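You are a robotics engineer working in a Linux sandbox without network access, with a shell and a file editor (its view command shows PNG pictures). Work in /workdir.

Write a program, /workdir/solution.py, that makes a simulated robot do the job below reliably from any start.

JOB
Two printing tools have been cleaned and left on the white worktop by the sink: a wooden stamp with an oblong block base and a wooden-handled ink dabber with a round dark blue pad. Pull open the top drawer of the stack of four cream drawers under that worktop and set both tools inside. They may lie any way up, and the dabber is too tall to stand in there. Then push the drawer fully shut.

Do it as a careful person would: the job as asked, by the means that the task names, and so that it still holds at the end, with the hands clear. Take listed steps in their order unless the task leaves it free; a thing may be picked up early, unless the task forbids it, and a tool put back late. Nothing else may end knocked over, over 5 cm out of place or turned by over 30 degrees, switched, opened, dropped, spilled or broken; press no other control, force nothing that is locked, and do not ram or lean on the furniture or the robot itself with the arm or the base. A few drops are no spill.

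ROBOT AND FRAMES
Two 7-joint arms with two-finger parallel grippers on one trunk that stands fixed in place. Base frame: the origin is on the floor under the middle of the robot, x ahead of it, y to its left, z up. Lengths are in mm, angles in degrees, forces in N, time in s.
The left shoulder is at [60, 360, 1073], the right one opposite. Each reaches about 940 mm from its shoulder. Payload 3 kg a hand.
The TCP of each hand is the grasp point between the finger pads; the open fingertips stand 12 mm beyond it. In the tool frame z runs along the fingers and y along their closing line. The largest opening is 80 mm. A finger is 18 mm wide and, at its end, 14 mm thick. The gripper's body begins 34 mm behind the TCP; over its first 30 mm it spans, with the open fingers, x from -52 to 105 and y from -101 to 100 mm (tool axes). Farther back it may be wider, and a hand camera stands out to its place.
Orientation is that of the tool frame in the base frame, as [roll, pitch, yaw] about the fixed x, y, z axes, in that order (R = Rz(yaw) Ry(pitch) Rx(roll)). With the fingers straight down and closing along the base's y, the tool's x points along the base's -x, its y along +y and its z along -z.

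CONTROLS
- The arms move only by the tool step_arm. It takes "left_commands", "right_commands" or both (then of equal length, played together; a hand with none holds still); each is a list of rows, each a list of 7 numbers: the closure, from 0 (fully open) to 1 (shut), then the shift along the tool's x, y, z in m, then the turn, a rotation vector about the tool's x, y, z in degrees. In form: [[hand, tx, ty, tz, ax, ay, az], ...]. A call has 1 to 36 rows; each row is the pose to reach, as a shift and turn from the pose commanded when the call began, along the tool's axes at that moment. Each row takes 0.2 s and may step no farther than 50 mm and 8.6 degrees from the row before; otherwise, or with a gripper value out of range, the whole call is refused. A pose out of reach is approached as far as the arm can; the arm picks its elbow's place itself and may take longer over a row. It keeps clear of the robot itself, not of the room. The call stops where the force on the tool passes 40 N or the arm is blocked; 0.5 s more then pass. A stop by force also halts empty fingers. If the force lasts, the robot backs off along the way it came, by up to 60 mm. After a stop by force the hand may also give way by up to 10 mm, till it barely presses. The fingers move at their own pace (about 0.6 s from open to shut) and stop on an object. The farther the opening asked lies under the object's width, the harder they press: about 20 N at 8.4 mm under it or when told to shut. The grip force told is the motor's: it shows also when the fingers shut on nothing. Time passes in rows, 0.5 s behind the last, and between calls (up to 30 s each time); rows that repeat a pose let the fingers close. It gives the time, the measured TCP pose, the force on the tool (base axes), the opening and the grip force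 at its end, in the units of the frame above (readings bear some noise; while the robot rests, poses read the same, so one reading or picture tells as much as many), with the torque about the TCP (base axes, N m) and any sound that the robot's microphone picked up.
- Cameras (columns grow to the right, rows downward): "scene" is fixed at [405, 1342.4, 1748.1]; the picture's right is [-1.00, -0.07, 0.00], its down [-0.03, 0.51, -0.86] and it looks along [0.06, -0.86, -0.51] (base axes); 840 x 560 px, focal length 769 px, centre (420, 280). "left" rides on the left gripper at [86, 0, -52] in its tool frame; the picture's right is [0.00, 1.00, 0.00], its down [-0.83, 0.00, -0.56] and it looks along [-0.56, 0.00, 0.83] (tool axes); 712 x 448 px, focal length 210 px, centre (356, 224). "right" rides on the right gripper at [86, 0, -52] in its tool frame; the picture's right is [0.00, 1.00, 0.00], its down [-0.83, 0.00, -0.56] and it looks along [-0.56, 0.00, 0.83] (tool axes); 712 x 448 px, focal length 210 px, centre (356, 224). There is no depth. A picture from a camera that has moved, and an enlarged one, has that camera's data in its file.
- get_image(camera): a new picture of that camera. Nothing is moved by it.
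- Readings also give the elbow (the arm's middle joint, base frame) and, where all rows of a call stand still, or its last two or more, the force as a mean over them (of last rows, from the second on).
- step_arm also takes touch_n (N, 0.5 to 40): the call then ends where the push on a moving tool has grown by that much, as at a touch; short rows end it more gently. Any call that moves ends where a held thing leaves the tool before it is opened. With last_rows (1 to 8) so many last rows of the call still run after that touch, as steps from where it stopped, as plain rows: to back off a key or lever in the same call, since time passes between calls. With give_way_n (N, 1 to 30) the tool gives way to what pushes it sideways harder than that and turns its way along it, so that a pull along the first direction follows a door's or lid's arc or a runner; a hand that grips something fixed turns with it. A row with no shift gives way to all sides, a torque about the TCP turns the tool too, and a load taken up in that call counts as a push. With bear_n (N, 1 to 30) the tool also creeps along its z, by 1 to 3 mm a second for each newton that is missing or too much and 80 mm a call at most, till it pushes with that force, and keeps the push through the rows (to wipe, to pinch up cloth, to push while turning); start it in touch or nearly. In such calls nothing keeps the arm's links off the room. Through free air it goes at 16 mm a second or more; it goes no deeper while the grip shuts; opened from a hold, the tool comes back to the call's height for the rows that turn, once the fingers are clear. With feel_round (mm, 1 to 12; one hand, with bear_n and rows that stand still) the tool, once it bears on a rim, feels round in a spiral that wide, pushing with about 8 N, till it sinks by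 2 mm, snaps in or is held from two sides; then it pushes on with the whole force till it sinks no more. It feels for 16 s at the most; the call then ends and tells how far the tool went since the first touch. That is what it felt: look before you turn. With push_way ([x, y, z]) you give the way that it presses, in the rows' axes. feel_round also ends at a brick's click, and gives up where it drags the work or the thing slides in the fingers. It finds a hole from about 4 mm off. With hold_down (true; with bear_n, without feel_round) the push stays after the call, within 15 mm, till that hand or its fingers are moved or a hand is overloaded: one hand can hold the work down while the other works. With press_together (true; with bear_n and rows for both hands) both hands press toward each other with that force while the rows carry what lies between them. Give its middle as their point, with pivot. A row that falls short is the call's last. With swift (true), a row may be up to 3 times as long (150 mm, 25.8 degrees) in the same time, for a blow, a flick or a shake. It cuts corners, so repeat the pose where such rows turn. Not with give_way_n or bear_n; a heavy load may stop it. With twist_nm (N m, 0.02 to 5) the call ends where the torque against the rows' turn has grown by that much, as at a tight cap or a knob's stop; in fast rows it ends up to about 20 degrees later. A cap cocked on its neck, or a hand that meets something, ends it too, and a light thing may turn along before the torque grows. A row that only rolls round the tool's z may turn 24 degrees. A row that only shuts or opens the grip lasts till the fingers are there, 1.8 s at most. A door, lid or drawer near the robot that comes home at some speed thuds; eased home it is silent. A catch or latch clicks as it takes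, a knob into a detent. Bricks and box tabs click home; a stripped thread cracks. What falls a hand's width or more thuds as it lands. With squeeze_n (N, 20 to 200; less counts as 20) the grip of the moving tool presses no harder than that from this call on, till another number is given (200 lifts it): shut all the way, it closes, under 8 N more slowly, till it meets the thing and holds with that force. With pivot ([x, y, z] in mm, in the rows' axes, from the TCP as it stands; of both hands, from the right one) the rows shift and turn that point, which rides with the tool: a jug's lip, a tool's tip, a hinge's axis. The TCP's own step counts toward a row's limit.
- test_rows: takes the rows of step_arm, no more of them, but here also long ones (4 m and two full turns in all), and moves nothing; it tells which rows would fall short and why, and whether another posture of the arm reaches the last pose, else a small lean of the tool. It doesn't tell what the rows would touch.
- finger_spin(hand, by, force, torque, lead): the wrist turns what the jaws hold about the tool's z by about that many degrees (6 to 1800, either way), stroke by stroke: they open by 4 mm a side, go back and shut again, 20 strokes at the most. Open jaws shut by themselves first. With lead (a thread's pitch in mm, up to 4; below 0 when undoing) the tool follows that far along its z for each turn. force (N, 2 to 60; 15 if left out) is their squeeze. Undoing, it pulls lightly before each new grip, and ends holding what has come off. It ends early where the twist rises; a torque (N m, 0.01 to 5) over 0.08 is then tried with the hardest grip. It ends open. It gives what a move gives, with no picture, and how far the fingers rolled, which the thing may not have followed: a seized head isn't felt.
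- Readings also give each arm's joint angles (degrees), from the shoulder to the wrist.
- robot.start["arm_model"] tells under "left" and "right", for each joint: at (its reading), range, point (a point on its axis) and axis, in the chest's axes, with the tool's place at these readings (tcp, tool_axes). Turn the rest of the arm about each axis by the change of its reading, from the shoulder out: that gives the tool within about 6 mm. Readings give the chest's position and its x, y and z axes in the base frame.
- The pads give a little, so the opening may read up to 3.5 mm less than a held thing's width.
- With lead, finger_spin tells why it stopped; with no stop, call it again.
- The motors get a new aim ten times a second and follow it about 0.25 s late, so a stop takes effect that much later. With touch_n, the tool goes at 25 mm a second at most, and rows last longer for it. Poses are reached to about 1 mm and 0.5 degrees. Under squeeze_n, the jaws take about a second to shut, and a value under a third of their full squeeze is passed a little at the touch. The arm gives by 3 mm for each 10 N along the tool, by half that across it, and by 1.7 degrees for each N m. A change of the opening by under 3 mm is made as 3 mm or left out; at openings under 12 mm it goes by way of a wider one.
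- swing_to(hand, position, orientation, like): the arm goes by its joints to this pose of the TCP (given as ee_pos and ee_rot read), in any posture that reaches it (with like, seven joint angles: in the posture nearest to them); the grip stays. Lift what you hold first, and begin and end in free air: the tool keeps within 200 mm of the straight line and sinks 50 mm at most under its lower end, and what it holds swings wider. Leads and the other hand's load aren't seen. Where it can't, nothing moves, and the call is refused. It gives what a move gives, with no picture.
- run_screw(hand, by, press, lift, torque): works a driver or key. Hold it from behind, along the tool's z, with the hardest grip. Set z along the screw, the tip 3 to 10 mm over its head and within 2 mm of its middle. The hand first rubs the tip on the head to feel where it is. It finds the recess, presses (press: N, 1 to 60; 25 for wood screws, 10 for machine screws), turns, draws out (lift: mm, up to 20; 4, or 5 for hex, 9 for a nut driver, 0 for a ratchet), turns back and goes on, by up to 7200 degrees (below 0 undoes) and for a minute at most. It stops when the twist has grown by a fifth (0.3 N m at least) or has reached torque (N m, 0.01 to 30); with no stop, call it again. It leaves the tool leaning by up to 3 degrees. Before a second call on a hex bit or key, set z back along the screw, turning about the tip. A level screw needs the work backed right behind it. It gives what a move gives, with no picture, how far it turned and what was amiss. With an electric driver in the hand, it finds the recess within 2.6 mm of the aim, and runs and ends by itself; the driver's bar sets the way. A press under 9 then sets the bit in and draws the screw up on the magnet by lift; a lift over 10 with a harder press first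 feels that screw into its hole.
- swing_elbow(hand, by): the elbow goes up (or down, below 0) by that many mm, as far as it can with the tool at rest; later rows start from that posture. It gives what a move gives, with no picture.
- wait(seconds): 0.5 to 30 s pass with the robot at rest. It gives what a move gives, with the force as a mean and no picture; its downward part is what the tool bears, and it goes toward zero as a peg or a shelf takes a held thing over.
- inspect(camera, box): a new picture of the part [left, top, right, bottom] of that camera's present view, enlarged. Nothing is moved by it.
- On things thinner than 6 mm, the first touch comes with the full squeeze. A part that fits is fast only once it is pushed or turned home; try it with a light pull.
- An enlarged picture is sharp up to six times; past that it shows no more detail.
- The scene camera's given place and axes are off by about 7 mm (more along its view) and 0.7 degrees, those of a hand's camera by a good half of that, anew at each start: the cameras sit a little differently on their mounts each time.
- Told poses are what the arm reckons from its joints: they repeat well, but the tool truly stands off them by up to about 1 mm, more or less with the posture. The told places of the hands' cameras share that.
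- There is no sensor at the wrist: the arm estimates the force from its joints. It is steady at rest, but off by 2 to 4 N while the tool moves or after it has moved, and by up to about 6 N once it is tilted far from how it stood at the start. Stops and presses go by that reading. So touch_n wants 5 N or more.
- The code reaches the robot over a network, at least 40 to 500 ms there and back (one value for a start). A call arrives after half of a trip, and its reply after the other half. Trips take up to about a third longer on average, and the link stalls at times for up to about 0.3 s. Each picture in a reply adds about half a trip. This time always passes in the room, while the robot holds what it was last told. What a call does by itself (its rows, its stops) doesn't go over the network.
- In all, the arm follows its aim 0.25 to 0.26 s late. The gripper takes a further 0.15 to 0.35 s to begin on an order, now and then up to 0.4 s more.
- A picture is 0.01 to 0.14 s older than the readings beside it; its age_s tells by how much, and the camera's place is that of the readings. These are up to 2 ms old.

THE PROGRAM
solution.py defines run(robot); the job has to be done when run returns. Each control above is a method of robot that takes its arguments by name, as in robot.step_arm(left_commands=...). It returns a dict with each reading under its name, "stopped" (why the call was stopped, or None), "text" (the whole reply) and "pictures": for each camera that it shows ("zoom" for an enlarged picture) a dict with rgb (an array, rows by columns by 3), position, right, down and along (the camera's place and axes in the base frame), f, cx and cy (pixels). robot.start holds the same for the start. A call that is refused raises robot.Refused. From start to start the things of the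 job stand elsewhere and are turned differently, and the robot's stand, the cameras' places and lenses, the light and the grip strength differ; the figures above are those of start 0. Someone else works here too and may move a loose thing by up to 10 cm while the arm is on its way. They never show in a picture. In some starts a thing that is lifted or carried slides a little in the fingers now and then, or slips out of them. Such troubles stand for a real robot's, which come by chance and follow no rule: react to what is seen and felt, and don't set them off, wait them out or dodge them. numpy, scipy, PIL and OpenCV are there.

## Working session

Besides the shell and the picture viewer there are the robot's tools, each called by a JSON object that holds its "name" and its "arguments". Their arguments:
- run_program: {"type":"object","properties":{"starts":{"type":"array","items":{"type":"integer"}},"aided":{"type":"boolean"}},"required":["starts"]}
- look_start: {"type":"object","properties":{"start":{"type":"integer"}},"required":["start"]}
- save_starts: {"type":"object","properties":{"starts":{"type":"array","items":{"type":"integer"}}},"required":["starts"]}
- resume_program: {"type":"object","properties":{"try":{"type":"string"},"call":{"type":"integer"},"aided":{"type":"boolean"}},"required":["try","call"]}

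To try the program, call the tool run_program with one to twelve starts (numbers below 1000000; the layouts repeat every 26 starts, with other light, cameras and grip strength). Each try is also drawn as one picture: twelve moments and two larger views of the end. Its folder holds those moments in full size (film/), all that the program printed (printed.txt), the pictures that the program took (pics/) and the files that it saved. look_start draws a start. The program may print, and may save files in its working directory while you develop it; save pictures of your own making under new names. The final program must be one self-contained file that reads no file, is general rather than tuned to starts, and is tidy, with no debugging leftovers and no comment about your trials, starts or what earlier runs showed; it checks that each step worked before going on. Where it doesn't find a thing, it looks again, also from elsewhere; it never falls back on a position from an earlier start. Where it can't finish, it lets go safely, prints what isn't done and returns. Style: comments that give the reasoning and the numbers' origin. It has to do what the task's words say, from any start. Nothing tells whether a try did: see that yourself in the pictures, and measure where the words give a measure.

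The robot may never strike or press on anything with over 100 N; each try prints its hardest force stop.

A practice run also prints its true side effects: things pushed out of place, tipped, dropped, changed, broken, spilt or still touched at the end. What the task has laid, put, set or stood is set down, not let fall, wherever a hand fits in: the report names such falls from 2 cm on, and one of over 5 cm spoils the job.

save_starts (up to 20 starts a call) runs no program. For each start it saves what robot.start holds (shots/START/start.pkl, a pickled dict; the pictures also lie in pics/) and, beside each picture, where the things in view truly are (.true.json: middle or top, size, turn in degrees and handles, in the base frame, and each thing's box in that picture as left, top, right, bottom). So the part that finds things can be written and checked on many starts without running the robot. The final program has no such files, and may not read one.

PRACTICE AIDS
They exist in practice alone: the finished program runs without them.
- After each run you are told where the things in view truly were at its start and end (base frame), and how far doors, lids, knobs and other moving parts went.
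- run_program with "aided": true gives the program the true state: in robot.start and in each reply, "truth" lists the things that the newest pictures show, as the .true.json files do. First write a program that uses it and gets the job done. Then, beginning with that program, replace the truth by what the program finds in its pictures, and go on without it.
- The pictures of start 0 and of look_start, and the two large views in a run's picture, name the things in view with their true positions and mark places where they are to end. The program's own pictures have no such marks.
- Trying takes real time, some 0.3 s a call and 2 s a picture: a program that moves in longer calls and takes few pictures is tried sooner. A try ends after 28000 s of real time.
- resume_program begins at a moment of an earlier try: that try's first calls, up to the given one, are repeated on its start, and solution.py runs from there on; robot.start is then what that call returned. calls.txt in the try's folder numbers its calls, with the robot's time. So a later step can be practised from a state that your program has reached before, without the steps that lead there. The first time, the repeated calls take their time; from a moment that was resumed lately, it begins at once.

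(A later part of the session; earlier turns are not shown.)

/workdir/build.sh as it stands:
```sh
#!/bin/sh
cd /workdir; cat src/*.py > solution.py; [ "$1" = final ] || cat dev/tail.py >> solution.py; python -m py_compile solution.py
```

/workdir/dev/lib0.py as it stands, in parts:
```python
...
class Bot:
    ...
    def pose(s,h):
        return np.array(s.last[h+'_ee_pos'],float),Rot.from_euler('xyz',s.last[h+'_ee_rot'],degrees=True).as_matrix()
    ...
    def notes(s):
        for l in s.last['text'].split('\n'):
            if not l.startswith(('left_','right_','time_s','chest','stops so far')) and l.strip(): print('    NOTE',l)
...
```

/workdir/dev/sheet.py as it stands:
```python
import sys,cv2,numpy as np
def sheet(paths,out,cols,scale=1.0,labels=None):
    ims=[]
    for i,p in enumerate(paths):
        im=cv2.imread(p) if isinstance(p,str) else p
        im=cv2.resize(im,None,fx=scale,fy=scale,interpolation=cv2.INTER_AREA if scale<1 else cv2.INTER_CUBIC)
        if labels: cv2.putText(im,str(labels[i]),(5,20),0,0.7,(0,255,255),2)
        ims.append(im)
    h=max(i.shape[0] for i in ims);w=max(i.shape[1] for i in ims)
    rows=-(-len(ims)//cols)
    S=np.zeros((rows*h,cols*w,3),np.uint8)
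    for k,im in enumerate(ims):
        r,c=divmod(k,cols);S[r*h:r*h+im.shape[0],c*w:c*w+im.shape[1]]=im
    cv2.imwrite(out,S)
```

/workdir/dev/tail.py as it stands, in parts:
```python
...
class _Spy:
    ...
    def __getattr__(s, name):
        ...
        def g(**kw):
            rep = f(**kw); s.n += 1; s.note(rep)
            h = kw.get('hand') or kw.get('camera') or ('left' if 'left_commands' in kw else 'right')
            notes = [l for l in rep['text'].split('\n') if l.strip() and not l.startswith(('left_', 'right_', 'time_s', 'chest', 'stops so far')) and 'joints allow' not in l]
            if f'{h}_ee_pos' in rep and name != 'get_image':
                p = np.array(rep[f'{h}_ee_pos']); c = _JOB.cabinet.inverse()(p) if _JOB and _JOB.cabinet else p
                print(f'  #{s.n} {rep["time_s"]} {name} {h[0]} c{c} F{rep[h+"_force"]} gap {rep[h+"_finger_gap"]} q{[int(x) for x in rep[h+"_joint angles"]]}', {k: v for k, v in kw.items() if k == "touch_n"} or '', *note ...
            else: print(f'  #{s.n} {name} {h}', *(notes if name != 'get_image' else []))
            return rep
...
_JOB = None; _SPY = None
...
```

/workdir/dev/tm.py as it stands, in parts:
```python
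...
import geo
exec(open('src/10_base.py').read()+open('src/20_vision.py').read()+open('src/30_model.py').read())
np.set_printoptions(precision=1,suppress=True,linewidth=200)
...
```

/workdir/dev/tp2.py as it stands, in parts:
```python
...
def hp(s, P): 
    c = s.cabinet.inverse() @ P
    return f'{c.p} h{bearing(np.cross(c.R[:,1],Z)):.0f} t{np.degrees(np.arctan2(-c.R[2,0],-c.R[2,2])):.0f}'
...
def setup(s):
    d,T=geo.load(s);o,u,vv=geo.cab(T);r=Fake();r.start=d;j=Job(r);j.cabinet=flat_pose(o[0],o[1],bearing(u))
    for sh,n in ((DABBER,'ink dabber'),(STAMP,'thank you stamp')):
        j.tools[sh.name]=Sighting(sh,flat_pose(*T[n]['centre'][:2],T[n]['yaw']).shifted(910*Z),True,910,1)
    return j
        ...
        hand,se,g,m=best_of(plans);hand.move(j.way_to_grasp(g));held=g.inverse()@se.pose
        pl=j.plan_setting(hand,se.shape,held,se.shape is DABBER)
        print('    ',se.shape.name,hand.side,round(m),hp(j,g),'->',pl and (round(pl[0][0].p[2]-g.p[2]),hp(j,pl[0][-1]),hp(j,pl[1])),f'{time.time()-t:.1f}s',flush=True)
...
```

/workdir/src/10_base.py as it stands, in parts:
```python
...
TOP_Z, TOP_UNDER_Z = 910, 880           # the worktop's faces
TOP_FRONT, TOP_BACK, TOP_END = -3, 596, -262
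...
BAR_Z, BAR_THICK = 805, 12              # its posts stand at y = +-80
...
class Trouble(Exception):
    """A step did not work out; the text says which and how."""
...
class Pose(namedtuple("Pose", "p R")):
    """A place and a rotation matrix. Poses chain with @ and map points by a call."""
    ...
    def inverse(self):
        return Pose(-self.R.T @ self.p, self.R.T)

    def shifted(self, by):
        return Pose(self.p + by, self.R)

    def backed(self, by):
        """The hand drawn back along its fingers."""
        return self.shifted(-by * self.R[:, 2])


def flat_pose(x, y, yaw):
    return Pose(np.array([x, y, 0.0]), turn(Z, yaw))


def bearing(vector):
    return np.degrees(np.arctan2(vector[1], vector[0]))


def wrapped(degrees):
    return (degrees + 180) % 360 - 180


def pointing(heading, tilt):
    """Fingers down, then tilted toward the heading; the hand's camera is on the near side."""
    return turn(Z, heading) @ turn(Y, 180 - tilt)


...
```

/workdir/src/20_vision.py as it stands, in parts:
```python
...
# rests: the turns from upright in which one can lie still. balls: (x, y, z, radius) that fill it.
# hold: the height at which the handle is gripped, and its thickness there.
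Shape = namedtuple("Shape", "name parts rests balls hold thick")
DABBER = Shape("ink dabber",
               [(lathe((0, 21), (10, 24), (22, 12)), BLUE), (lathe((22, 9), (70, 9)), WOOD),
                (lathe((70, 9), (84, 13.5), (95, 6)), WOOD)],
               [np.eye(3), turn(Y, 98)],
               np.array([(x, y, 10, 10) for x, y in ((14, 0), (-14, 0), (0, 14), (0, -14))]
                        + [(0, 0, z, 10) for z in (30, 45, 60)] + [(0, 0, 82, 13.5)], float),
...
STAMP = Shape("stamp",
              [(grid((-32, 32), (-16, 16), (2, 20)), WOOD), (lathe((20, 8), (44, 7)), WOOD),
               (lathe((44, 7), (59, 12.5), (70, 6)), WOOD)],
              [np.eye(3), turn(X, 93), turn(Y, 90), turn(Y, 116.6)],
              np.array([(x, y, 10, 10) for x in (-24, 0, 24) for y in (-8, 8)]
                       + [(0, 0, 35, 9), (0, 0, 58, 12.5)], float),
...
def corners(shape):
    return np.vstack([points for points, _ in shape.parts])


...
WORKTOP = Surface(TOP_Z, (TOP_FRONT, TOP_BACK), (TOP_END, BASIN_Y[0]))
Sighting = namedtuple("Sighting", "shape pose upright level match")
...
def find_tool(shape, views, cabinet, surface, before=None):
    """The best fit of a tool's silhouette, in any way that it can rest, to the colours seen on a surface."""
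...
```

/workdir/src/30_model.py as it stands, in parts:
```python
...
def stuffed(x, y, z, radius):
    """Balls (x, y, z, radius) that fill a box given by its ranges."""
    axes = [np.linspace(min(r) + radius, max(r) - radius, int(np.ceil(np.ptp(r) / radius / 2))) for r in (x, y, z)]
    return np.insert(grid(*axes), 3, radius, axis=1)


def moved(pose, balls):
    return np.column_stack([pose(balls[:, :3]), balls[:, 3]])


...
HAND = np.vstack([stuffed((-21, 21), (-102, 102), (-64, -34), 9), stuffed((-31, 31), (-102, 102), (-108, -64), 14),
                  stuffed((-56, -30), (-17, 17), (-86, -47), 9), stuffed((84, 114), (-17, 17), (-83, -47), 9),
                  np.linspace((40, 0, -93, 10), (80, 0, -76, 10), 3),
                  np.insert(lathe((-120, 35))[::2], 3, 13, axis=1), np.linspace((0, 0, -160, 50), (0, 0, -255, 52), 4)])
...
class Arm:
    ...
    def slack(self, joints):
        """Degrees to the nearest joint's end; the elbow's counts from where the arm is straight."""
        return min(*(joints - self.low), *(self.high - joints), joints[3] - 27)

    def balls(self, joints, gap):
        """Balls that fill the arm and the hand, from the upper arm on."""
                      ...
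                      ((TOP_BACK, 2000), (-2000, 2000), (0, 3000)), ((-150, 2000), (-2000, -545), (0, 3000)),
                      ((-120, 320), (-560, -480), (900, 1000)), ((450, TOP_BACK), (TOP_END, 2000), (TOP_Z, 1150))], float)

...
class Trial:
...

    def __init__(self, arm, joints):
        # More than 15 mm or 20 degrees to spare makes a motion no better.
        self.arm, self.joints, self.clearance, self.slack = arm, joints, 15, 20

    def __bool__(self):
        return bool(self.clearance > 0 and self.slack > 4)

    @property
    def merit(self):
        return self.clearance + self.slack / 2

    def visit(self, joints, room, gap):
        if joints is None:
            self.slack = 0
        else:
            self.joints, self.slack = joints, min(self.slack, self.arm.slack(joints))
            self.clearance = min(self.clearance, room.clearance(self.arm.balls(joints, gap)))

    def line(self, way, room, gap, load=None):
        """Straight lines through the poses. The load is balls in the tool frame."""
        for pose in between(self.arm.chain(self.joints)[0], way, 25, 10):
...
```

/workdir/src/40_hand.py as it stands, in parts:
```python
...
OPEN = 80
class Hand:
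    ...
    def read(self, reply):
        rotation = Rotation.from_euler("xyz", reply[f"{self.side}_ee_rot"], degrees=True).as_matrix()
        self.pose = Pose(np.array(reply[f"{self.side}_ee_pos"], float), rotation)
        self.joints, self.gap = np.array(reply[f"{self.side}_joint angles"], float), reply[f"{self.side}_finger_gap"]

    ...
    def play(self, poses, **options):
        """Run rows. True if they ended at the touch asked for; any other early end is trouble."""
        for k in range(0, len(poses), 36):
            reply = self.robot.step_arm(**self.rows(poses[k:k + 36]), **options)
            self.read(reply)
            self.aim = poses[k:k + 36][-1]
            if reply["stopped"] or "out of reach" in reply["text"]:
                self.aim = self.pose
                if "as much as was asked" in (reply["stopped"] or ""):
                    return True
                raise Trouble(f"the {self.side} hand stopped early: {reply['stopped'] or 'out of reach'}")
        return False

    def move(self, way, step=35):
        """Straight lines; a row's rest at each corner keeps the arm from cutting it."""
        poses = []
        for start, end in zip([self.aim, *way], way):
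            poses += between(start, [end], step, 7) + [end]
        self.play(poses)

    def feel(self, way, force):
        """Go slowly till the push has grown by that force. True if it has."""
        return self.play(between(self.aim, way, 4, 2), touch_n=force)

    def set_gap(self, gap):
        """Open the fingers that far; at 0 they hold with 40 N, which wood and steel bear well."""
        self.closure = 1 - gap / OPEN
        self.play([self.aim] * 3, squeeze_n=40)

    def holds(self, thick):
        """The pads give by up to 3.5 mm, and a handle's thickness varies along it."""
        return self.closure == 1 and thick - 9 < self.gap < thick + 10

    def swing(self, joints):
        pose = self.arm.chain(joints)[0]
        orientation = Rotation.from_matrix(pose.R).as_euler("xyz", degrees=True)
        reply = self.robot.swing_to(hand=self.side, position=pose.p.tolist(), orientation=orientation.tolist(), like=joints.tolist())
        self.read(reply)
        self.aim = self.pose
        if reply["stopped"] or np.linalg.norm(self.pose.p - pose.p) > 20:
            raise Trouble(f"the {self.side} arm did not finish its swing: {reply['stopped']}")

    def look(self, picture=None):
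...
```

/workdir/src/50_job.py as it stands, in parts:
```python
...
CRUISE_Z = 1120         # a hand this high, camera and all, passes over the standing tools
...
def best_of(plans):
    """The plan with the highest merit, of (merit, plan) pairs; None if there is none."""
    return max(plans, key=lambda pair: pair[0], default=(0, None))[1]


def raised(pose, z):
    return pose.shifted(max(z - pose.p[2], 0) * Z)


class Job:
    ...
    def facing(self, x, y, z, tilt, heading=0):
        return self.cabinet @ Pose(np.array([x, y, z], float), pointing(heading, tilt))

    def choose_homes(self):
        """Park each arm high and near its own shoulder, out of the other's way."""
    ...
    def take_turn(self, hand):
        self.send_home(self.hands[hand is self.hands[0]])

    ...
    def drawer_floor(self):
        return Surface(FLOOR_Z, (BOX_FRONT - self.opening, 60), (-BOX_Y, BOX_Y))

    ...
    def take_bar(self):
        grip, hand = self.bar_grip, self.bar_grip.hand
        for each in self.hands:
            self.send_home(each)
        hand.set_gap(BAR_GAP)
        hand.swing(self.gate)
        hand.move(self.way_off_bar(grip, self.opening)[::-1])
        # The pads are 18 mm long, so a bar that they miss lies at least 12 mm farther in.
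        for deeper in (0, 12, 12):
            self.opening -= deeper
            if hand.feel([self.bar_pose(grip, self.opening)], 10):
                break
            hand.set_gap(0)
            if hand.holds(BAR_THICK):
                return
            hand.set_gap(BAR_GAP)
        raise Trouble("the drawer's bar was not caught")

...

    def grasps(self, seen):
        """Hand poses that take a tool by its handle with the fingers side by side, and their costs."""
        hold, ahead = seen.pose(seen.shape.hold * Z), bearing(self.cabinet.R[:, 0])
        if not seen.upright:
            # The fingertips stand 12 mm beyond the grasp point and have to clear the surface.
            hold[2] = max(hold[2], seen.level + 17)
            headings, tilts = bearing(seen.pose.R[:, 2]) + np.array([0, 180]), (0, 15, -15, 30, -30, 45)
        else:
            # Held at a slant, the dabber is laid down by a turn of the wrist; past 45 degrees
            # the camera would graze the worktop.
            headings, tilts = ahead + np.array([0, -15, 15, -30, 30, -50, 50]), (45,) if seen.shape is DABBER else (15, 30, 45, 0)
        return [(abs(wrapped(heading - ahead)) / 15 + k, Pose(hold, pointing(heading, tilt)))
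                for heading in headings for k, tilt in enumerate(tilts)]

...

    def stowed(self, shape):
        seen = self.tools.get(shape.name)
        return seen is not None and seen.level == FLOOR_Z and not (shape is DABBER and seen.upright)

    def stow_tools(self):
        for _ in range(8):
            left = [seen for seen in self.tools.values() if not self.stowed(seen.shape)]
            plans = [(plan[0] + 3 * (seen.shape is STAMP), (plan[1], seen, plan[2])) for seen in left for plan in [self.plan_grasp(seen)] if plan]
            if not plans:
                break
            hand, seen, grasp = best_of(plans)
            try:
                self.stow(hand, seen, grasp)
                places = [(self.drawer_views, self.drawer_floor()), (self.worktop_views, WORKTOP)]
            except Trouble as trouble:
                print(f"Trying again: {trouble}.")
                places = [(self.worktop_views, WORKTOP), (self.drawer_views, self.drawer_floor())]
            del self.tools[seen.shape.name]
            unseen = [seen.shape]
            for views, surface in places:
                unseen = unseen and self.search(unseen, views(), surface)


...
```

```bash
cd /workdir; head -62 runs/009_start0/printed.txt | cut -c1-200; ls runs/009_start0/pics
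```

```text
> cabinet (array([550.6, 122.2,   0. ]), np.float64(-0.1)) true bar at [  1.4   0.8 805. ]
  #1 6.3 step_arm l c[-221.   276.7 1279.7] F[0.2, -0.3, -0.1] gap 79.9 q[-2, -48, -3, 129, -2, 99, -4] 
  #2 9.3 step_arm r c[-219.5 -462.9 1279.8] F[0.0, 0.6, 0.1] gap 79.9 q[12, -48, -4, 129, -3, 99, 9] 
  #3 12.8 step_arm l c[  40.    29.4 1169.9] F[-0.8, 0.4, 0.3] gap 79.9 q[1, -7, 20, 115, -3, 57, 23] 
  #4 get_image left
> cabinet (array([549.9, 123.9,   0. ]), np.float64(-0.1)) true bar at [  2.1  -0.9 805. ]
> find1 ink dabber z910: c[ 325.4 -165.8  957.5] up True m 0.64 err [ 3.  -0.4  0.5] tilt 0
> find2 stamp z910: c[197.9 -16.8 943. ] up True m 0.80 err [ 2.8  0.8 -2. ] tilt 0
> plan_pull 4.5s ('right', (0, 0, 44), array([ -0.7,   0.6,  64.1, 123.8, -66.6,  50.7,  16.3]), 300)
  #5 25.7 step_arm l c[  40.8   28.  1169.8] F[-0.7, 0.5, 0.2] gap 79.9 q[1, -7, 20, 115, -3, 57, 23] 
  #6 27.8 swing_to l c[-220.8  275.1 1279.7] F[0.3, -1.0, -0.4] gap 79.9 q[-1, -48, -3, 129, -2, 99, -4] 
  #7 29.8 step_arm r c[-218.9 -464.4 1279.8] F[-0.9, -0.4, 0.4] gap 40.0 q[12, -48, -4, 129, -3, 99, 9] 
  #8 32.8 swing_to r c[-140.3    0.4 1094.9] F[-0.2, 0.8, -1.0] gap 40.0 q[3, 0, 60, 123, -66, 51, 16] 
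  #9 36.5 step_arm r c[-54.1   0.5 814.4] F[-1.2, 0.7, -1.2] gap 40.0 q[26, 52, 37, 114, -131, 89, 56] 
  #10 40.1 step_arm r c[ -0.2   0.6 804.8] F[-2.2, 1.4, -0.6] gap 40.0 q[25, 55, 34, 107, -134, 84, 54] {'touch_n': 10}
  #11 42.0 step_arm r c[  0.1   0.4 804.9] F[-2.2, 1.4, -0.5] gap 11.7 q[25, 55, 34, 107, -134, 84, 54] 
  #12 test_rows right every row is in reach
  #13 50.3 step_arm r c[-135.     0.3  807.6] F[2.9, 2.4, 4.6] gap 11.7 q[16, 47, 49, 120, -112, 71, 48] {'touch_n': 15}
  #14 58.3 step_arm r c[-274.4    0.   808.4] F[5.1, 1.1, 7.7] gap 11.9 q[20, 45, 57, 129, -101, 76, 55] {'touch_n': 15}
  #15 60.3 step_arm r c[-296.6    0.2  808.1] F[3.5, 1.0, 8.5] gap 11.9 q[22, 45, 58, 129, -100, 78, 56] {'touch_n': 15}
  #16 62.4 step_arm r c[-296.6    0.2  808.1] F[-1.4, 1.3, -0.2] gap 39.8 q[22, 45, 58, 129, -100, 78, 56] 
  #17 64.2 step_arm r c[-335.8   -0.5  843.5] F[-1.3, 0.7, -0.6] gap 39.8 q[22, 41, 63, 131, -93, 79, 56] 
  #18 67.8 step_arm r c[-139.9   -0.8 1095. ] F[-1.7, 0.6, -0.4] gap 39.8 q[-20, 30, 95, 122, -88, 76, 21] 
  #19 71.6 swing_to r c[-219.7 -464.9 1279.6] F[-0.5, -1.0, 0.1] gap 39.8 q[13, -49, -4, 129, -3, 99, 9] 
  #20 73.4 step_arm r c[-219.5 -464.8 1279.6] F[-0.5, -0.9, 0.1] gap 79.7 q[13, -49, -4, 129, -3, 99, 9] 
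> plan_grasp 0.5s (np.float64(23.3), 'right', '[ 325.4 -165.8  968. ] head -15 tilt 45')
> plan_grasp 1.7s (np.float64(25.0), 'left', '[197.9 -16.8 962. ] head -0 tilt 15')
  #21 79.9 step_arm l c[ 171.5  -17.5 1058.1] F[0.6, -0.5, 0.8] gap 79.9 q[9, 22, 15, 94, -14, 50, 30] 
  #22 get_image left
> find3 stamp z910: c[197.9 -16.8 943. ] up True m 0.87 err [ 2.8  0.8 -2. ] tilt 0
  #23 83.5 step_arm l c[196.9 -17.4 960.9] F[0.3, -0.4, 0.8] gap 79.9 q[10, 32, 12, 93, -18, 42, 32] 
  #24 get_image left
> find4 stamp z910: c[199.  -17.2 943. ] up True m 0.90 err [ 3.9  0.4 -2. ] tilt 0
  #25 85.3 step_arm l c[197.9 -17.5 961.4] F[0.1, -0.6, 0.5] gap 79.9 q[10, 32, 12, 92, -18, 42, 32] 
  #26 87.2 step_arm l c[197.9 -18.  961.4] F[0.5, -1.2, 0.9] gap 21.4 q[10, 32, 12, 92, -17, 42, 32] 
> plan_setting 0.0s ('[199.  -17.2 996.5] head -0 tilt 15', '[-60.  -85.  837.5] head 0 tilt 15', '[-60.  -85.  819.5] head 0 tilt 15')
  #27 88.9 step_arm l c[198.2 -17.5 995.5] F[-0.8, -0.7, -0.9] gap 21.4 q[10, 30, 13, 91, -16, 45, 31] 
  #28 94.8 step_arm l c[-60.9 -85.7 837.1] F[-1.0, -0.5, -0.1] gap 21.2 q[24, 20, 10, 134, -42, 17, 73] 
  #29 97.0 step_arm l c[-61.1 -85.7 812.3] F[0.0, 1.0, 3.2] gap 16.2 q[26, 23, 7, 133, -46, 15, 77] {'touch_n': 8}
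  #30 98.8 step_arm l c[-61.  -85.5 812.2] F[0.1, 1.0, 1.0] gap 40.1 q[26, 23, 7, 133, -46, 15, 77] 
  #31 100.6 step_arm l c[-61.3 -85.4 861.8] F[0.4, -1.0, -1.5] gap 40.1 q[22, 16, 12, 136, -38, 19, 69] 
  #32 103.2 step_arm l c[ -60.8  -85.2 1120.2] F[-1.2, -1.4, -0.4] gap 40.1 q[19, -10, 19, 126, -7, 52, 42] 
  #33 104.9 step_arm l c[ -60.5  -85.1 1120.1] F[-1.2, -1.3, -0.4] gap 79.9 q[19, -10, 19, 126, -7, 52, 42] 
  #34 106.7 step_arm l c[ -90.    -0.1 1119.6] F[-0.5, -1.4, -0.6] gap 79.9 q[17, -11, 10, 122, 7, 78, 25] 
  #35 get_image left
> find5 stamp z768: c[-63.8 -83.  801. ] up True m 0.77 err [ 1.  1. -1.] tilt 0
> plan_grasp 0.4s (np.float64(23.3), 'right', '[ 325.4 -165.8  968. ] head -15 tilt 45')
  #36 108.9 step_arm l c[ -90.1   -0.3 1120. ] F[-0.4, -1.6, -0.6] gap 79.9 q[17, -11, 10, 122, 7, 78, 25] 
  #37 111.1 swing_to l c[-220.6  275.6 1279.8] F[0.8, -1.3, -1.4] gap 79.9 q[-2, -48, -3, 129, -2, 99, -5] 
  #38 116.2 step_arm r c[ 257.8 -146.5 1039. ] F[0.1, 1.0, -0.2] gap 79.7 q[22, 39, 7, 77, -55, 41, 78] 
  #39 get_image right
> find6 ink dabber z910: c[ 403.4 -207.   957.5] up True m 0.80 err [ 6.  -2.7  0.5] tilt 0
  #40 118.8 step_arm r c[ 257.6 -146.6 1089.6] F[0.0, 1.6, -1.7] gap 79.7 q[21, 36, 9, 75, -52, 44, 73] 
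  #41 120.0 step_arm r c[ 257.1 -147.3 1120.2] F[-0.9, 0.7, -0.4] gap 79.7 q[21, 35, 9, 73, -50, 47, 70] 
  #42 121.4 step_arm r c[ 257.  -147.1 1119.8] F[-1.1, 0.8, -0.4] gap 79.7 q[21, 35, 9, 73, -50, 47, 70] 
Trying again: the ink dabber is 88 mm from where it was seen.
  #43 123.8 step_arm r c[ 100.7   30.7 1171.2] F[-0.5, -0.2, 0.1] gap 79.7 q[31, 39, 22, 52, -30, 77, 51] 
  #44 get_image right
> find7 ink dabber z910: c[ 398.2 -207.5  957.5] up True m 0.66 err [ 0.8 -3.2  0.5] tilt 0
> plan_grasp 0.3s None
  #45 125.8 step_arm r c[ 100.9   30.3 1171.2] F[-0.4, -0.3, 0.1] gap 79.7 q[31, 39, 22, 52, -30, 77, 51] 
  #46 129.3 swing_to r c[-219.5 -464.6 1279.7] F[0.5, 0.4, 0.5] gap 79.7 q[13, -49, -5, 129, -3, 99, 9] 
000_left.json
000_left.png
000_right.json
000_right.png
000_scene.json
000_scene.png
006_left.json
006_left.png
032_left.json
032_left.png
034_left.json
034_left.png
049_left.json
049_left.png
054_right.json
054_right.png
060_right.json
060_right.png
```

View /workdir/runs/009_start0/film.png

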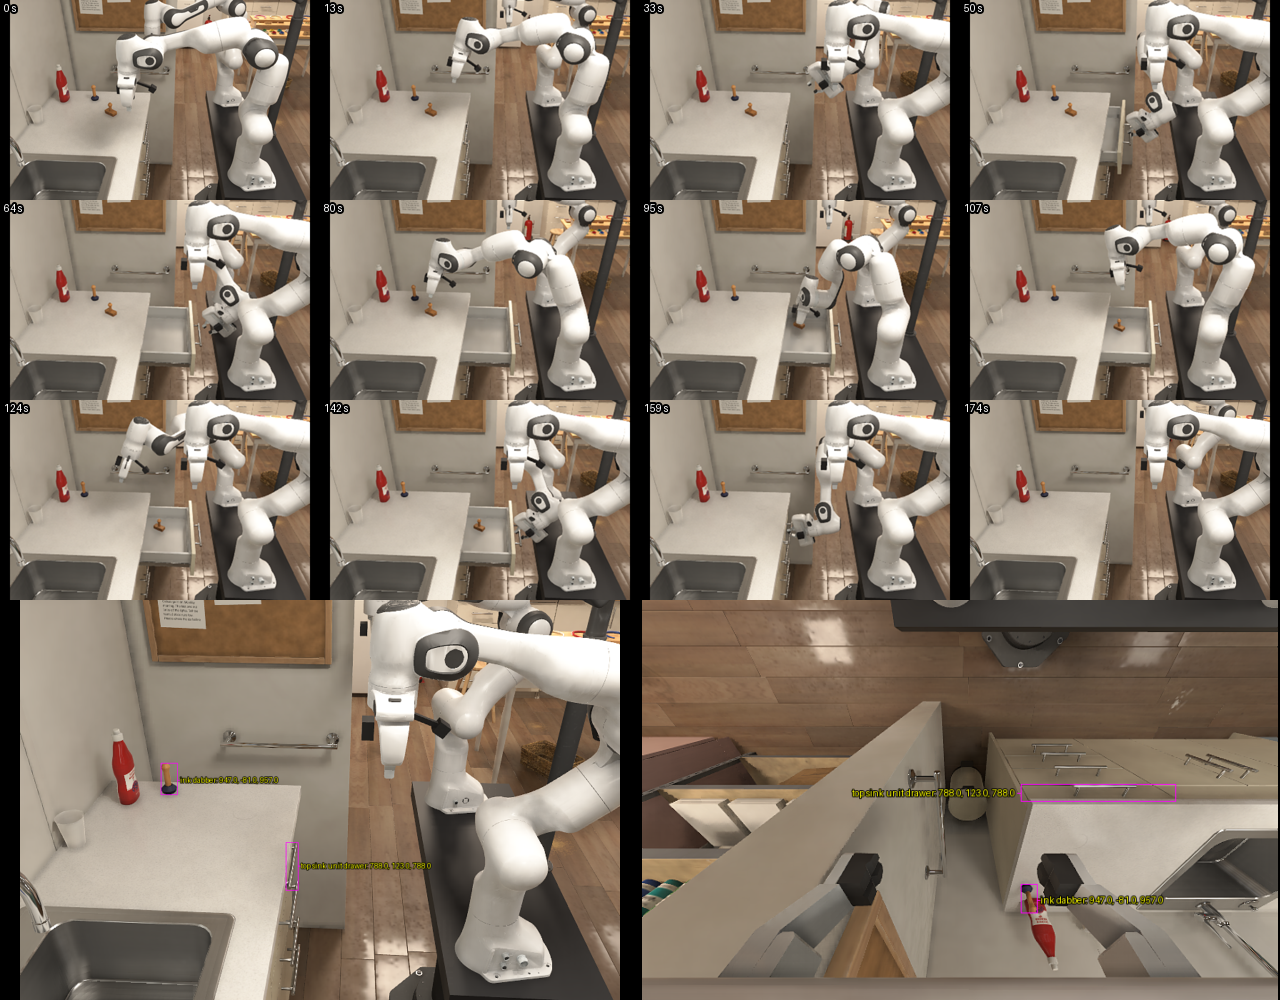

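```bash
cd /workdir; python - <<'E'
import sys; sys.path.insert(0,'dev')
import sheet,glob
f=sorted(x for x in glob.glob('runs/009_start0/pics/*.png') if '000_' not in x)
sheet.sheet(f,'dev/a.png',2,labels=[x[-13:-4] for x in f])
E
```

```text
(no output)
```

View /workdir/dev/a.png

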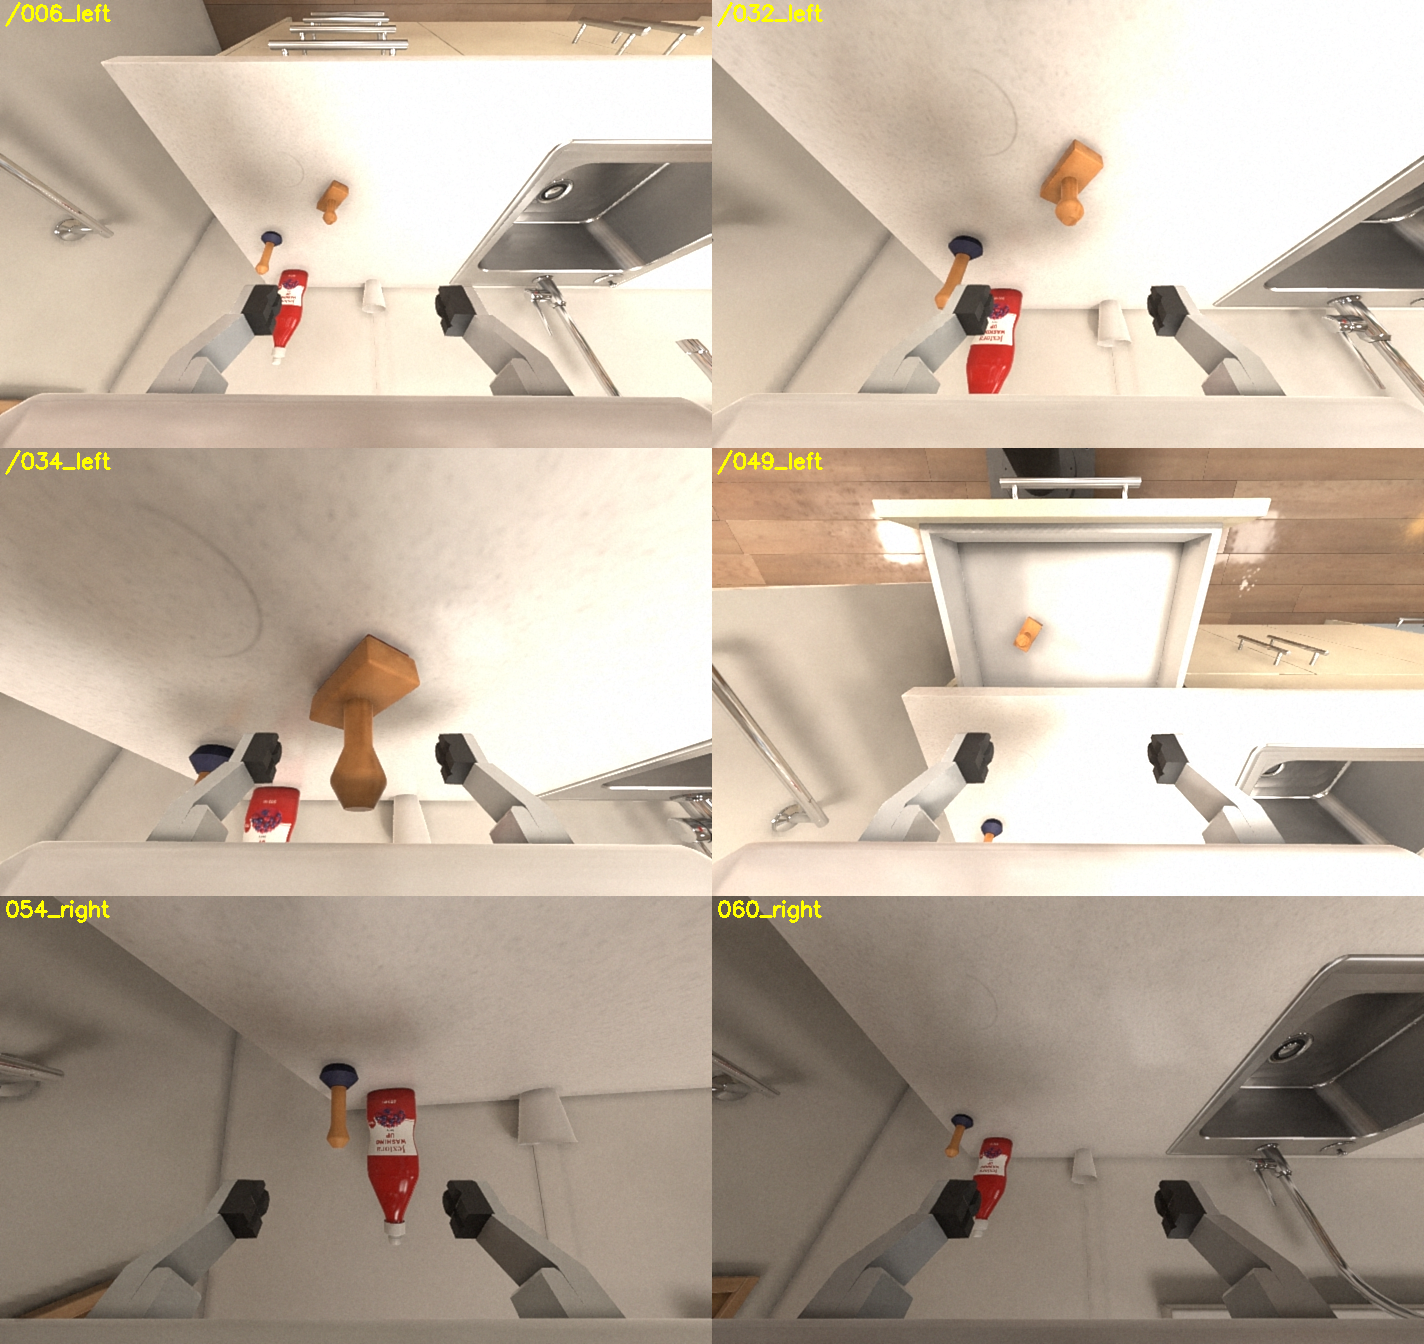

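```bash
cd /workdir; python - <<'E'
p='src/30_model.py';s=open(p).read()
s=s.replace('''stuffed((84, 114), (-17, 17), (-83, -47), 9),
''','''
                  [(x, y, z, 7) for x, z in ((85, -60), (95, -55), (104, -67), (92, -75)) for y in (-10, 10)],
''').replace('9), \n','9),\n')
s=s.replace('((450, TOP_BACK)','((468, TOP_BACK)')
s=s.replace("joints[3] - 27)","joints[3] - 24)")
open(p,'w').write(s)
p='src/20_vision.py';s=open(p).read()
s=s.replace("(-16, 16), (2, 20)","(-16, 16), (0, 20)")
s=s.replace('''# hold: the height at which the handle is gripped, and its thickness there.
Shape = namedtuple("Shape", "name parts rests balls hold thick")''','''# holds: heights on the handle and tilts of the hand for taking it as it stands, the best first.
# More tilt reaches farther but brings the camera down to the surface, so it needs a higher hold.
# The dabber is taken at a slant so that a turn of the wrist lays it down.
Shape = namedtuple("Shape", "name parts rests balls holds")''')
s=s.replace("58, 18)","[(58, 45), (80, 48), (80, 60), (80, 30)])").replace("54, 25)","[(54, 15), (54, 30), (54, 0), (57, 45), (61, 53)])")
open(p,'w').write(s)
p='src/40_hand.py';s=open(p).read()
old=s[s.index('    def holds'):s.index('    def swing')]
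s=s.replace(old,'''    @property
    def holds(self):
        """Bar and handles are 12 to 27 mm thick, and the pads give by up to 3.5 mm."""
        return self.closure == 1 and 7 < self.gap < 35

''')
s=s.replace('''            if reply["stopped"] or "out of reach" in reply["text"]:''','''            if reply["stopped"] or ("out of reach" in reply["text"] and np.linalg.norm(self.pose.p - self.aim.p) > 4):''')
open(p,'w').write(s)
p='src/50_job.py';s=open(p).read()
s=s.replace("hand.holds(BAR_THICK)","hand.holds")
old=s[s.index('    def grasps'):s.index('    def stowed')]
new='''    def grasps(self, hand, seen):
        """Hand poses that take a tool by its handle with the fingers side by side, and their costs."""
        ahead = bearing(self.cabinet.R[:, 0])
        if seen.upright:
            outward = bearing(seen.pose.p - hand.arm.points[1])
            headings, holds = [*(ahead + np.array([0, -15, 15, -30, 30, -55, 55])), outward], seen.shape.holds
        else:
            headings, holds = bearing(seen.pose.R[:, 2]) + np.array([0, 180]), [(58, tilt) for tilt in (0, 15, -15, 30, -30, 45)]
        for heading, (rank, (height, tilt)) in itertools.product(headings, enumerate(holds)):
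            place = seen.pose(height * Z)
            # The fingertips stand 12 mm beyond the grasp point and have to clear the surface.
            place[2] = max(place[2], seen.level + 18)
            yield abs(wrapped(heading - ahead)) / 15 + 2 * rank, Pose(place, pointing(heading, tilt))

    def way_to_grasp(self, grasp):
        """A hover, the place from which to look again, and the grasp."""
        near = grasp.backed(100)
        return [raised(near, CRUISE_Z - 30), near, grasp]

    def plan_grasp(self, seen):
        """The merit, hand and pose of the best grasp of a tool; None if there is none."""
        plans = []
        for hand in self.hands:
            room = self.room(hand, without=seen.shape)
            for cost, grasp in self.grasps(hand, seen):
                trial = hand.trial().line(self.way_to_grasp(grasp) + [grasp.shifted(40 * Z)], room, OPEN)
                if trial:
                    merit = trial.merit - cost - np.linalg.norm(grasp.p - hand.arm.points[1]) / 100
                    plans.append((merit, (merit, hand, grasp)))
        return best_of(plans)

    def follow(self, hand, seen, grasp, limit):
        """Look at a tool again. Returns the new sighting and the grasp shifted along with it."""
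        surface = WORKTOP if seen.level == TOP_Z else self.drawer_floor()
        again = find_tool(seen.shape, [hand.look()], self.cabinet, surface, seen)
        if again is None or again.pose.R[:, 2] @ seen.pose.R[:, 2] < np.cos(np.radians(20)):
            raise Trouble(f"the {seen.shape.name} is no longer as it was seen")
        self.tools[seen.shape.name] = again
        shift = (again.pose(58 * Z) - seen.pose(58 * Z)) * (1, 1, 0)
        if np.linalg.norm(shift) > limit:
            raise Trouble(f"the {seen.shape.name} is {np.linalg.norm(shift):.0f} mm from where it was seen")
        return again, grasp.shifted(shift)

    def pick(self, hand, seen, grasp):
        """Take a tool, looking again on the way in, as someone may have moved it. Returns its pose in the hand."""
        hand.move(self.way_to_grasp(grasp)[:2])
        seen, grasp = self.follow(hand, seen, grasp, 20)
        hand.move([grasp.backed(60), grasp], step=15)
        seen, grasp = self.follow(hand, seen, grasp, 15)
        hand.move([grasp], step=5)
        hand.set_gap(0)
        if not hand.holds:
            raise Trouble(f"the fingers missed the {seen.shape.name}")
        held = hand.pose.inverse() @ seen.pose
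        return held.shifted(-held(58 * Z)[1] * Y)

    def settings(self, shape, held, tilt, lay, surface):
        """Groups of poses for setting a held tool down: their cost, the first touch and the release."""
        points = held(corners(shape))
        if surface is WORKTOP:
            xs, ys = (100, 150, 200), (-150, -50, 50, 150)
        else:
            xs, ys = range(-30, int(surface.x[0]) + 30, -15), (-85, 85)
        turns = [(0, lean) for lean in (-35, -25, -15, -5)] if lay else [(h, tilt) for h in (0, -30, 30, -60, 60, -90, 90, 180)]
        for (heading, lean), y in itertools.product(turns, ys):
            height = -(points @ pointing(0, lean)[2]).min()
            touches = [self.facing(x, y, surface.z + height, lean, heading) for x in xs]
            if lay:
                # Pressed down from there, the dabber turns in the fingers about its pad's rim, so
                # the hand keeps its distance from that rim; 19 mm up, the handle is as good as lying.
                rim = np.hypot(np.linalg.norm(held.p) - 5, 23)
                ahead = np.sqrt(rim ** 2 - 19 ** 2) - np.sqrt(max(rim ** 2 - height ** 2, 0))
                yield lean / 3, [(touch, touch.shifted(self.cabinet.R @ (ahead, 0, 19 - height))) for touch in touches]
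            else:
                yield abs(heading) / 30, [(touch, touch.shifted(-2 * Z)) for touch in touches]

    def plan_setting(self, hand, shape, held, lay, surface):
        """The way to just over a free place on a surface, and the pose in which to let go there."""
        room, load = self.room(hand, without=shape), moved(held, shape.balls)
        tilt = np.degrees(np.arctan2(-hand.aim.R[2, 0], -hand.aim.R[2, 2]))

        def clearance(poses):
            return min(room.clearance(moved(poses[1], HAND)), room.clearance(moved(poses[0].shifted(18 * Z), load)), 15)

        plans = []
        for cost, group in self.settings(shape, held, tilt, lay, surface):
            touch, release = max(group, key=clearance)
            # Low over the worktop if the other tool allows it, else over that tool.
            for lift in (35, 115):
                up = raised(hand.aim, TOP_Z + lift - (held(corners(shape)) @ hand.aim.R[2]).min())
                near = touch.shifted(18 * Z)
                over = raised(near, up.p[2])
                way = [up, Pose(over.p, self.cabinet.R @ pointing(0, tilt)) if lay else over, over, near]
                trial = hand.trial().line(way[:1], room, hand.gap).line(way[1:], room, hand.gap, load)
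                if trial and trial.clearance > 2:
                    plans.append((trial.merit + clearance((touch, release)) - cost - lift / 20, (way, release)))
                    break
        return best_of(plan for plan in plans if plan[0] > -np.inf)

    def stow(self, hand, seen, grasp):
        """Move a tool into the drawer, or first nearer if the grip that reaches it doesn't suit. Returns the surface."""
        shape, lay = seen.shape, seen.shape is DABBER and seen.upright
        self.take_turn(hand)
        try:
            held = self.pick(hand, seen, grasp)
            surface = self.drawer_floor()
            plan = self.plan_setting(hand, shape, held, lay, surface)
            if plan is None:
                surface = WORKTOP
                plan = self.plan_setting(hand, shape, held, False, surface)
            if plan is None:
                raise Trouble(f"no way was found to set the {shape.name} down")
            way, release = plan
            hand.move(way[:1], step=12)
            hand.move(way[1:], step=20)
            if not hand.holds:
                raise Trouble(f"the {shape.name} slipped out of the fingers")
            hand.feel([release], 8)
            hand.set_gap(50)
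            return surface
        finally:
            if hand.closure == 1:
                hand.set_gap(50)
            hand.move([hand.aim.shifted(50 * Z)], step=15)
            hand.move([raised(hand.aim, CRUISE_Z)])
            hand.set_gap(OPEN)

'''
s=s.replace(old,new)
s=s.replace('''                self.stow(hand, seen, grasp)
                places = [(self.drawer_views, self.drawer_floor()), (self.worktop_views, WORKTOP)]
            except Trouble as trouble:
                print(f"Trying again: {trouble}.")
                places = [(self.worktop_views, WORKTOP), (self.drawer_views, self.drawer_floor())]
''','''                surface = self.stow(hand, seen, grasp)
            except Trouble as trouble:
                print(f"Trying again: {trouble}.")
                surface = WORKTOP
            places = [(self.worktop_views, WORKTOP), (self.drawer_views, self.drawer_floor())][::1 if surface is WORKTOP else -1]
''')
open(p,'w').write(s)
p='dev/tp2.py';s=open(p).read()
s=s.replace("pl=j.plan_setting(hand,se.shape,held,se.shape is DABBER)","hand.gap=22;pl=j.plan_setting(hand,se.shape,held,se.shape is DABBER,j.drawer_floor())")
open(p,'w').write(s)
p='dev/tail.py';s=open(p).read()
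s=s.replace('''                print(f'  #{s.n}''','''                try: hd = [x for x in _JOB.hands if x.side == h][0]; cl = round(_JOB.room(hd).clearance(hd.arm.balls(np.array(rep[h+"_joint angles"]), 40)[:11]))
                except Exception: cl = None
                if cl is not None and cl < 25: notes.append(f'ARMCLEAR {cl}')
                print(f'  #{s.n}''')
open(p,'w').write(s)
E
./build.sh; python dev/tp2.py 11 13 4 | sed 's/array//g'; cat > dev/tp3.py <<'E'
import sys; sys.path.insert(0,'dev')
from tp2 import *
j=setup(0);j.choose_homes();j.opening=297
for sh in (DABBER,STAMP):
  for x in (930,947,955,960,965):
    j.tools={sh.name:Sighting(sh,flat_pose(x,-81,20).shifted(910*Z),True,910,1)};se=j.tools[sh.name]
    pl=j.plan_grasp(se);print(sh.name,round(np.hypot(x-60,279)),pl and (round(pl[0]),hp(j,pl[2])),end=' ')
    if pl:
        hand=pl[1];hand.move(j.way_to_grasp(pl[2]));hand.gap=22;print(hand.joints,end=' ')
        for lay,su in ((sh is DABBER,j.drawer_floor()),(False,WORKTOP)):
            q=j.plan_setting(hand,sh,pl[2].inverse()@se.pose,lay,su);print(q and (hp(j,q[0][-1]),hp(j,q[1])),end=' ')
        hand.swing(hand.home)
    print()
E
python dev/tp3.py
```

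```text
11 homes [([ 330.,  400., 1280.]), ([ 330., -400., 1280.])] ('left', (0, 0, 44), ([  5.,  19.,  68., 113., -78.,  67.,  19.]), 300) 4.4s
     ink dabber left 17 [244. 188. 968.] h0 t45 -> (35, '[-120.  -85.  833.] h0 t-15', '[-99. -85. 787.] h0 t-15') 4.8s
     stamp left 13 [331. 216. 964.] h0 t30 -> (35, '[-45.  85. 840.] h0 t30', '[-45.  85. 820.] h0 t30') 3.0s
13 homes [([ 330.,  400., 1280.]), ([ 330., -400., 1280.])] ('left', (0, 0, 44), ([ -1.,  -7.,  67., 127., -59.,  49.,  16.]), 300) 3.7s
     stamp left 17 [357. 231. 964.] h0 t15 -> (35, '[-60. -85. 840.] h0 t15', '[-60. -85. 820.] h0 t15') 5.1s
     ink dabber right 18 [247. -43. 968.] h0 t45 -> (35, '[-150.   85.  825.] h0 t-25', '[-138.   85.  787.] h0 t-25') 2.3s
4 homes [([ 330.,  400., 1280.]), ([ 330., -340., 1280.])] ('right', (0, 0, 44), ([ 12., -18.,  50., 138., -53.,  41.,  11.]), 300) 4.3s
     stamp left 20 [ 29.  56. 964.] h0 t15 -> (35, '[-60. -85. 840.] h0 t15', '[-60. -85. 820.] h0 t15') 3.9s
     ink dabber left 18 [  26. -211.  968.] h0 t45 -> (35, '[-165.  -85.  839.] h0 t-5', '[-133.  -85.  787.] h0 t-5') 1.8s
ink dabber 914 (10, '[ 378. -204.  968.] h0 t45') [ 18.  66.   0.  45. -28.  29.  38.] ('[-150.   85.  826.] h0 t-25', '[-138.   85.  787.] h0 t-25') ('[ 100. -150.  986.] h0 t45', '[ 100. -150.  966.] h0 t45') 
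ink dabber 930 (5, '[ 395. -204.  990.] h0 t60') [ 15.  70.   3.  40. -56.  19.  60.] ('[-135.   85.  816.] h0 t-25', '[-131.   85.  787.] h0 t-25') ('[ 100.  150. 1008.] h0 t60', '[100. 150. 988.] h0 t60') 
ink dabber 937 (0, '[ 403. -204.  990.] h17 t60') [17. 73.  1. 39. -2.  8.  1.] None ('[ 100. -150. 1008.] h0 t60', '[ 100. -150.  988.] h0 t60') 
ink dabber 942 None 
ink dabber 947 None 
stamp 914 (4, '[ 378. -204.  967.] h0 t45') [ 18.  66.   0.  44. -28.  29.  38.] ('[-120.   85.  843.] h90 t45', '[-120.   85.  823.] h90 t45') ('[ 100. -150.  985.] h0 t45', '[ 100. -150.  965.] h0 t45') 
stamp 930 (-1, '[ 395. -204.  971.] h0 t53') [ 17.  73.   1.  36. -38.  24.  45.] None ('[100. -50. 989.] h0 t53', '[100. -50. 969.] h0 t53') 
stamp 937 None 
stamp 942 None 
stamp 947 None 
```

```bash
cd /workdir; python - <<'E'
p='src/50_job.py';s=open(p).read()
old=s[s.index("            # Low over the worktop if"):s.index("    def stow(")]
new='''            near = touch.shifted(18 * Z)
            # Low over the worktop if the other tool allows it, and turned late if the wrist does.
            for lift, late in itertools.product((35, 115), (True, False)):
                up = raised(hand.aim, TOP_Z + lift - (held(corners(shape)) @ hand.aim.R[2]).min())
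                over = raised(near, up.p[2])
                way = [up, Pose(over.p, up.R) if late else over, over, near]
                trial = hand.trial().line(way[:1], room, hand.gap).line(way[1:], room, hand.gap, load)
                if trial and trial.clearance > 2 and trial.slack > 8 * late:
                    plans.append((min(trial.clearance, clearance((touch, release))) + trial.slack / 2 - cost - lift / 20, (way, release)))
                    break
        return best_of(plans)

'''
s=s.replace(old,new).replace("yield lean / 3,","yield lean / 2,")
open(p,'w').write(s)
E
./build.sh; python dev/tp2.py 11 13 4 | sed 's/array//g'
```

```text
11 homes [([ 330.,  400., 1280.]), ([ 330., -400., 1280.])] ('left', (0, 0, 44), ([  5.,  19.,  68., 113., -78.,  67.,  19.]), 300) 3.8s
     ink dabber left 17 [244. 188. 968.] h0 t45 -> (35, '[-150.   85.  825.] h0 t-25', '[-138.   85.  787.] h0 t-25') 4.6s
     stamp left 13 [331. 216. 964.] h0 t30 -> (35, '[-105.  -85.  840.] h-60 t30', '[-105.  -85.  820.] h-60 t30') 3.5s
13 homes [([ 330.,  400., 1280.]), ([ 330., -400., 1280.])] ('left', (0, 0, 44), ([ -1.,  -7.,  67., 127., -59.,  49.,  16.]), 300) 3.7s
     stamp left 17 [357. 231. 964.] h0 t15 -> (35, '[-60. -85. 840.] h0 t15', '[-60. -85. 820.] h0 t15') 5.1s
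     ink dabber right 18 [247. -43. 968.] h0 t45 -> (35, '[-150.   85.  825.] h0 t-25', '[-138.   85.  787.] h0 t-25') 2.4s
4 homes [([ 330.,  400., 1280.]), ([ 330., -340., 1280.])] ('right', (0, 0, 44), ([ 12., -18.,  50., 138., -53.,  41.,  11.]), 300) 4.0s
     stamp left 20 [ 29.  56. 964.] h0 t15 -> (35, '[-60. -85. 840.] h0 t15', '[-60. -85. 820.] h0 t15') 3.8s
     ink dabber left 18 [  26. -211.  968.] h0 t45 -> (35, '[-150.   85.  826.] h0 t-25', '[-138.   85.  787.] h0 t-25') 1.9s
```

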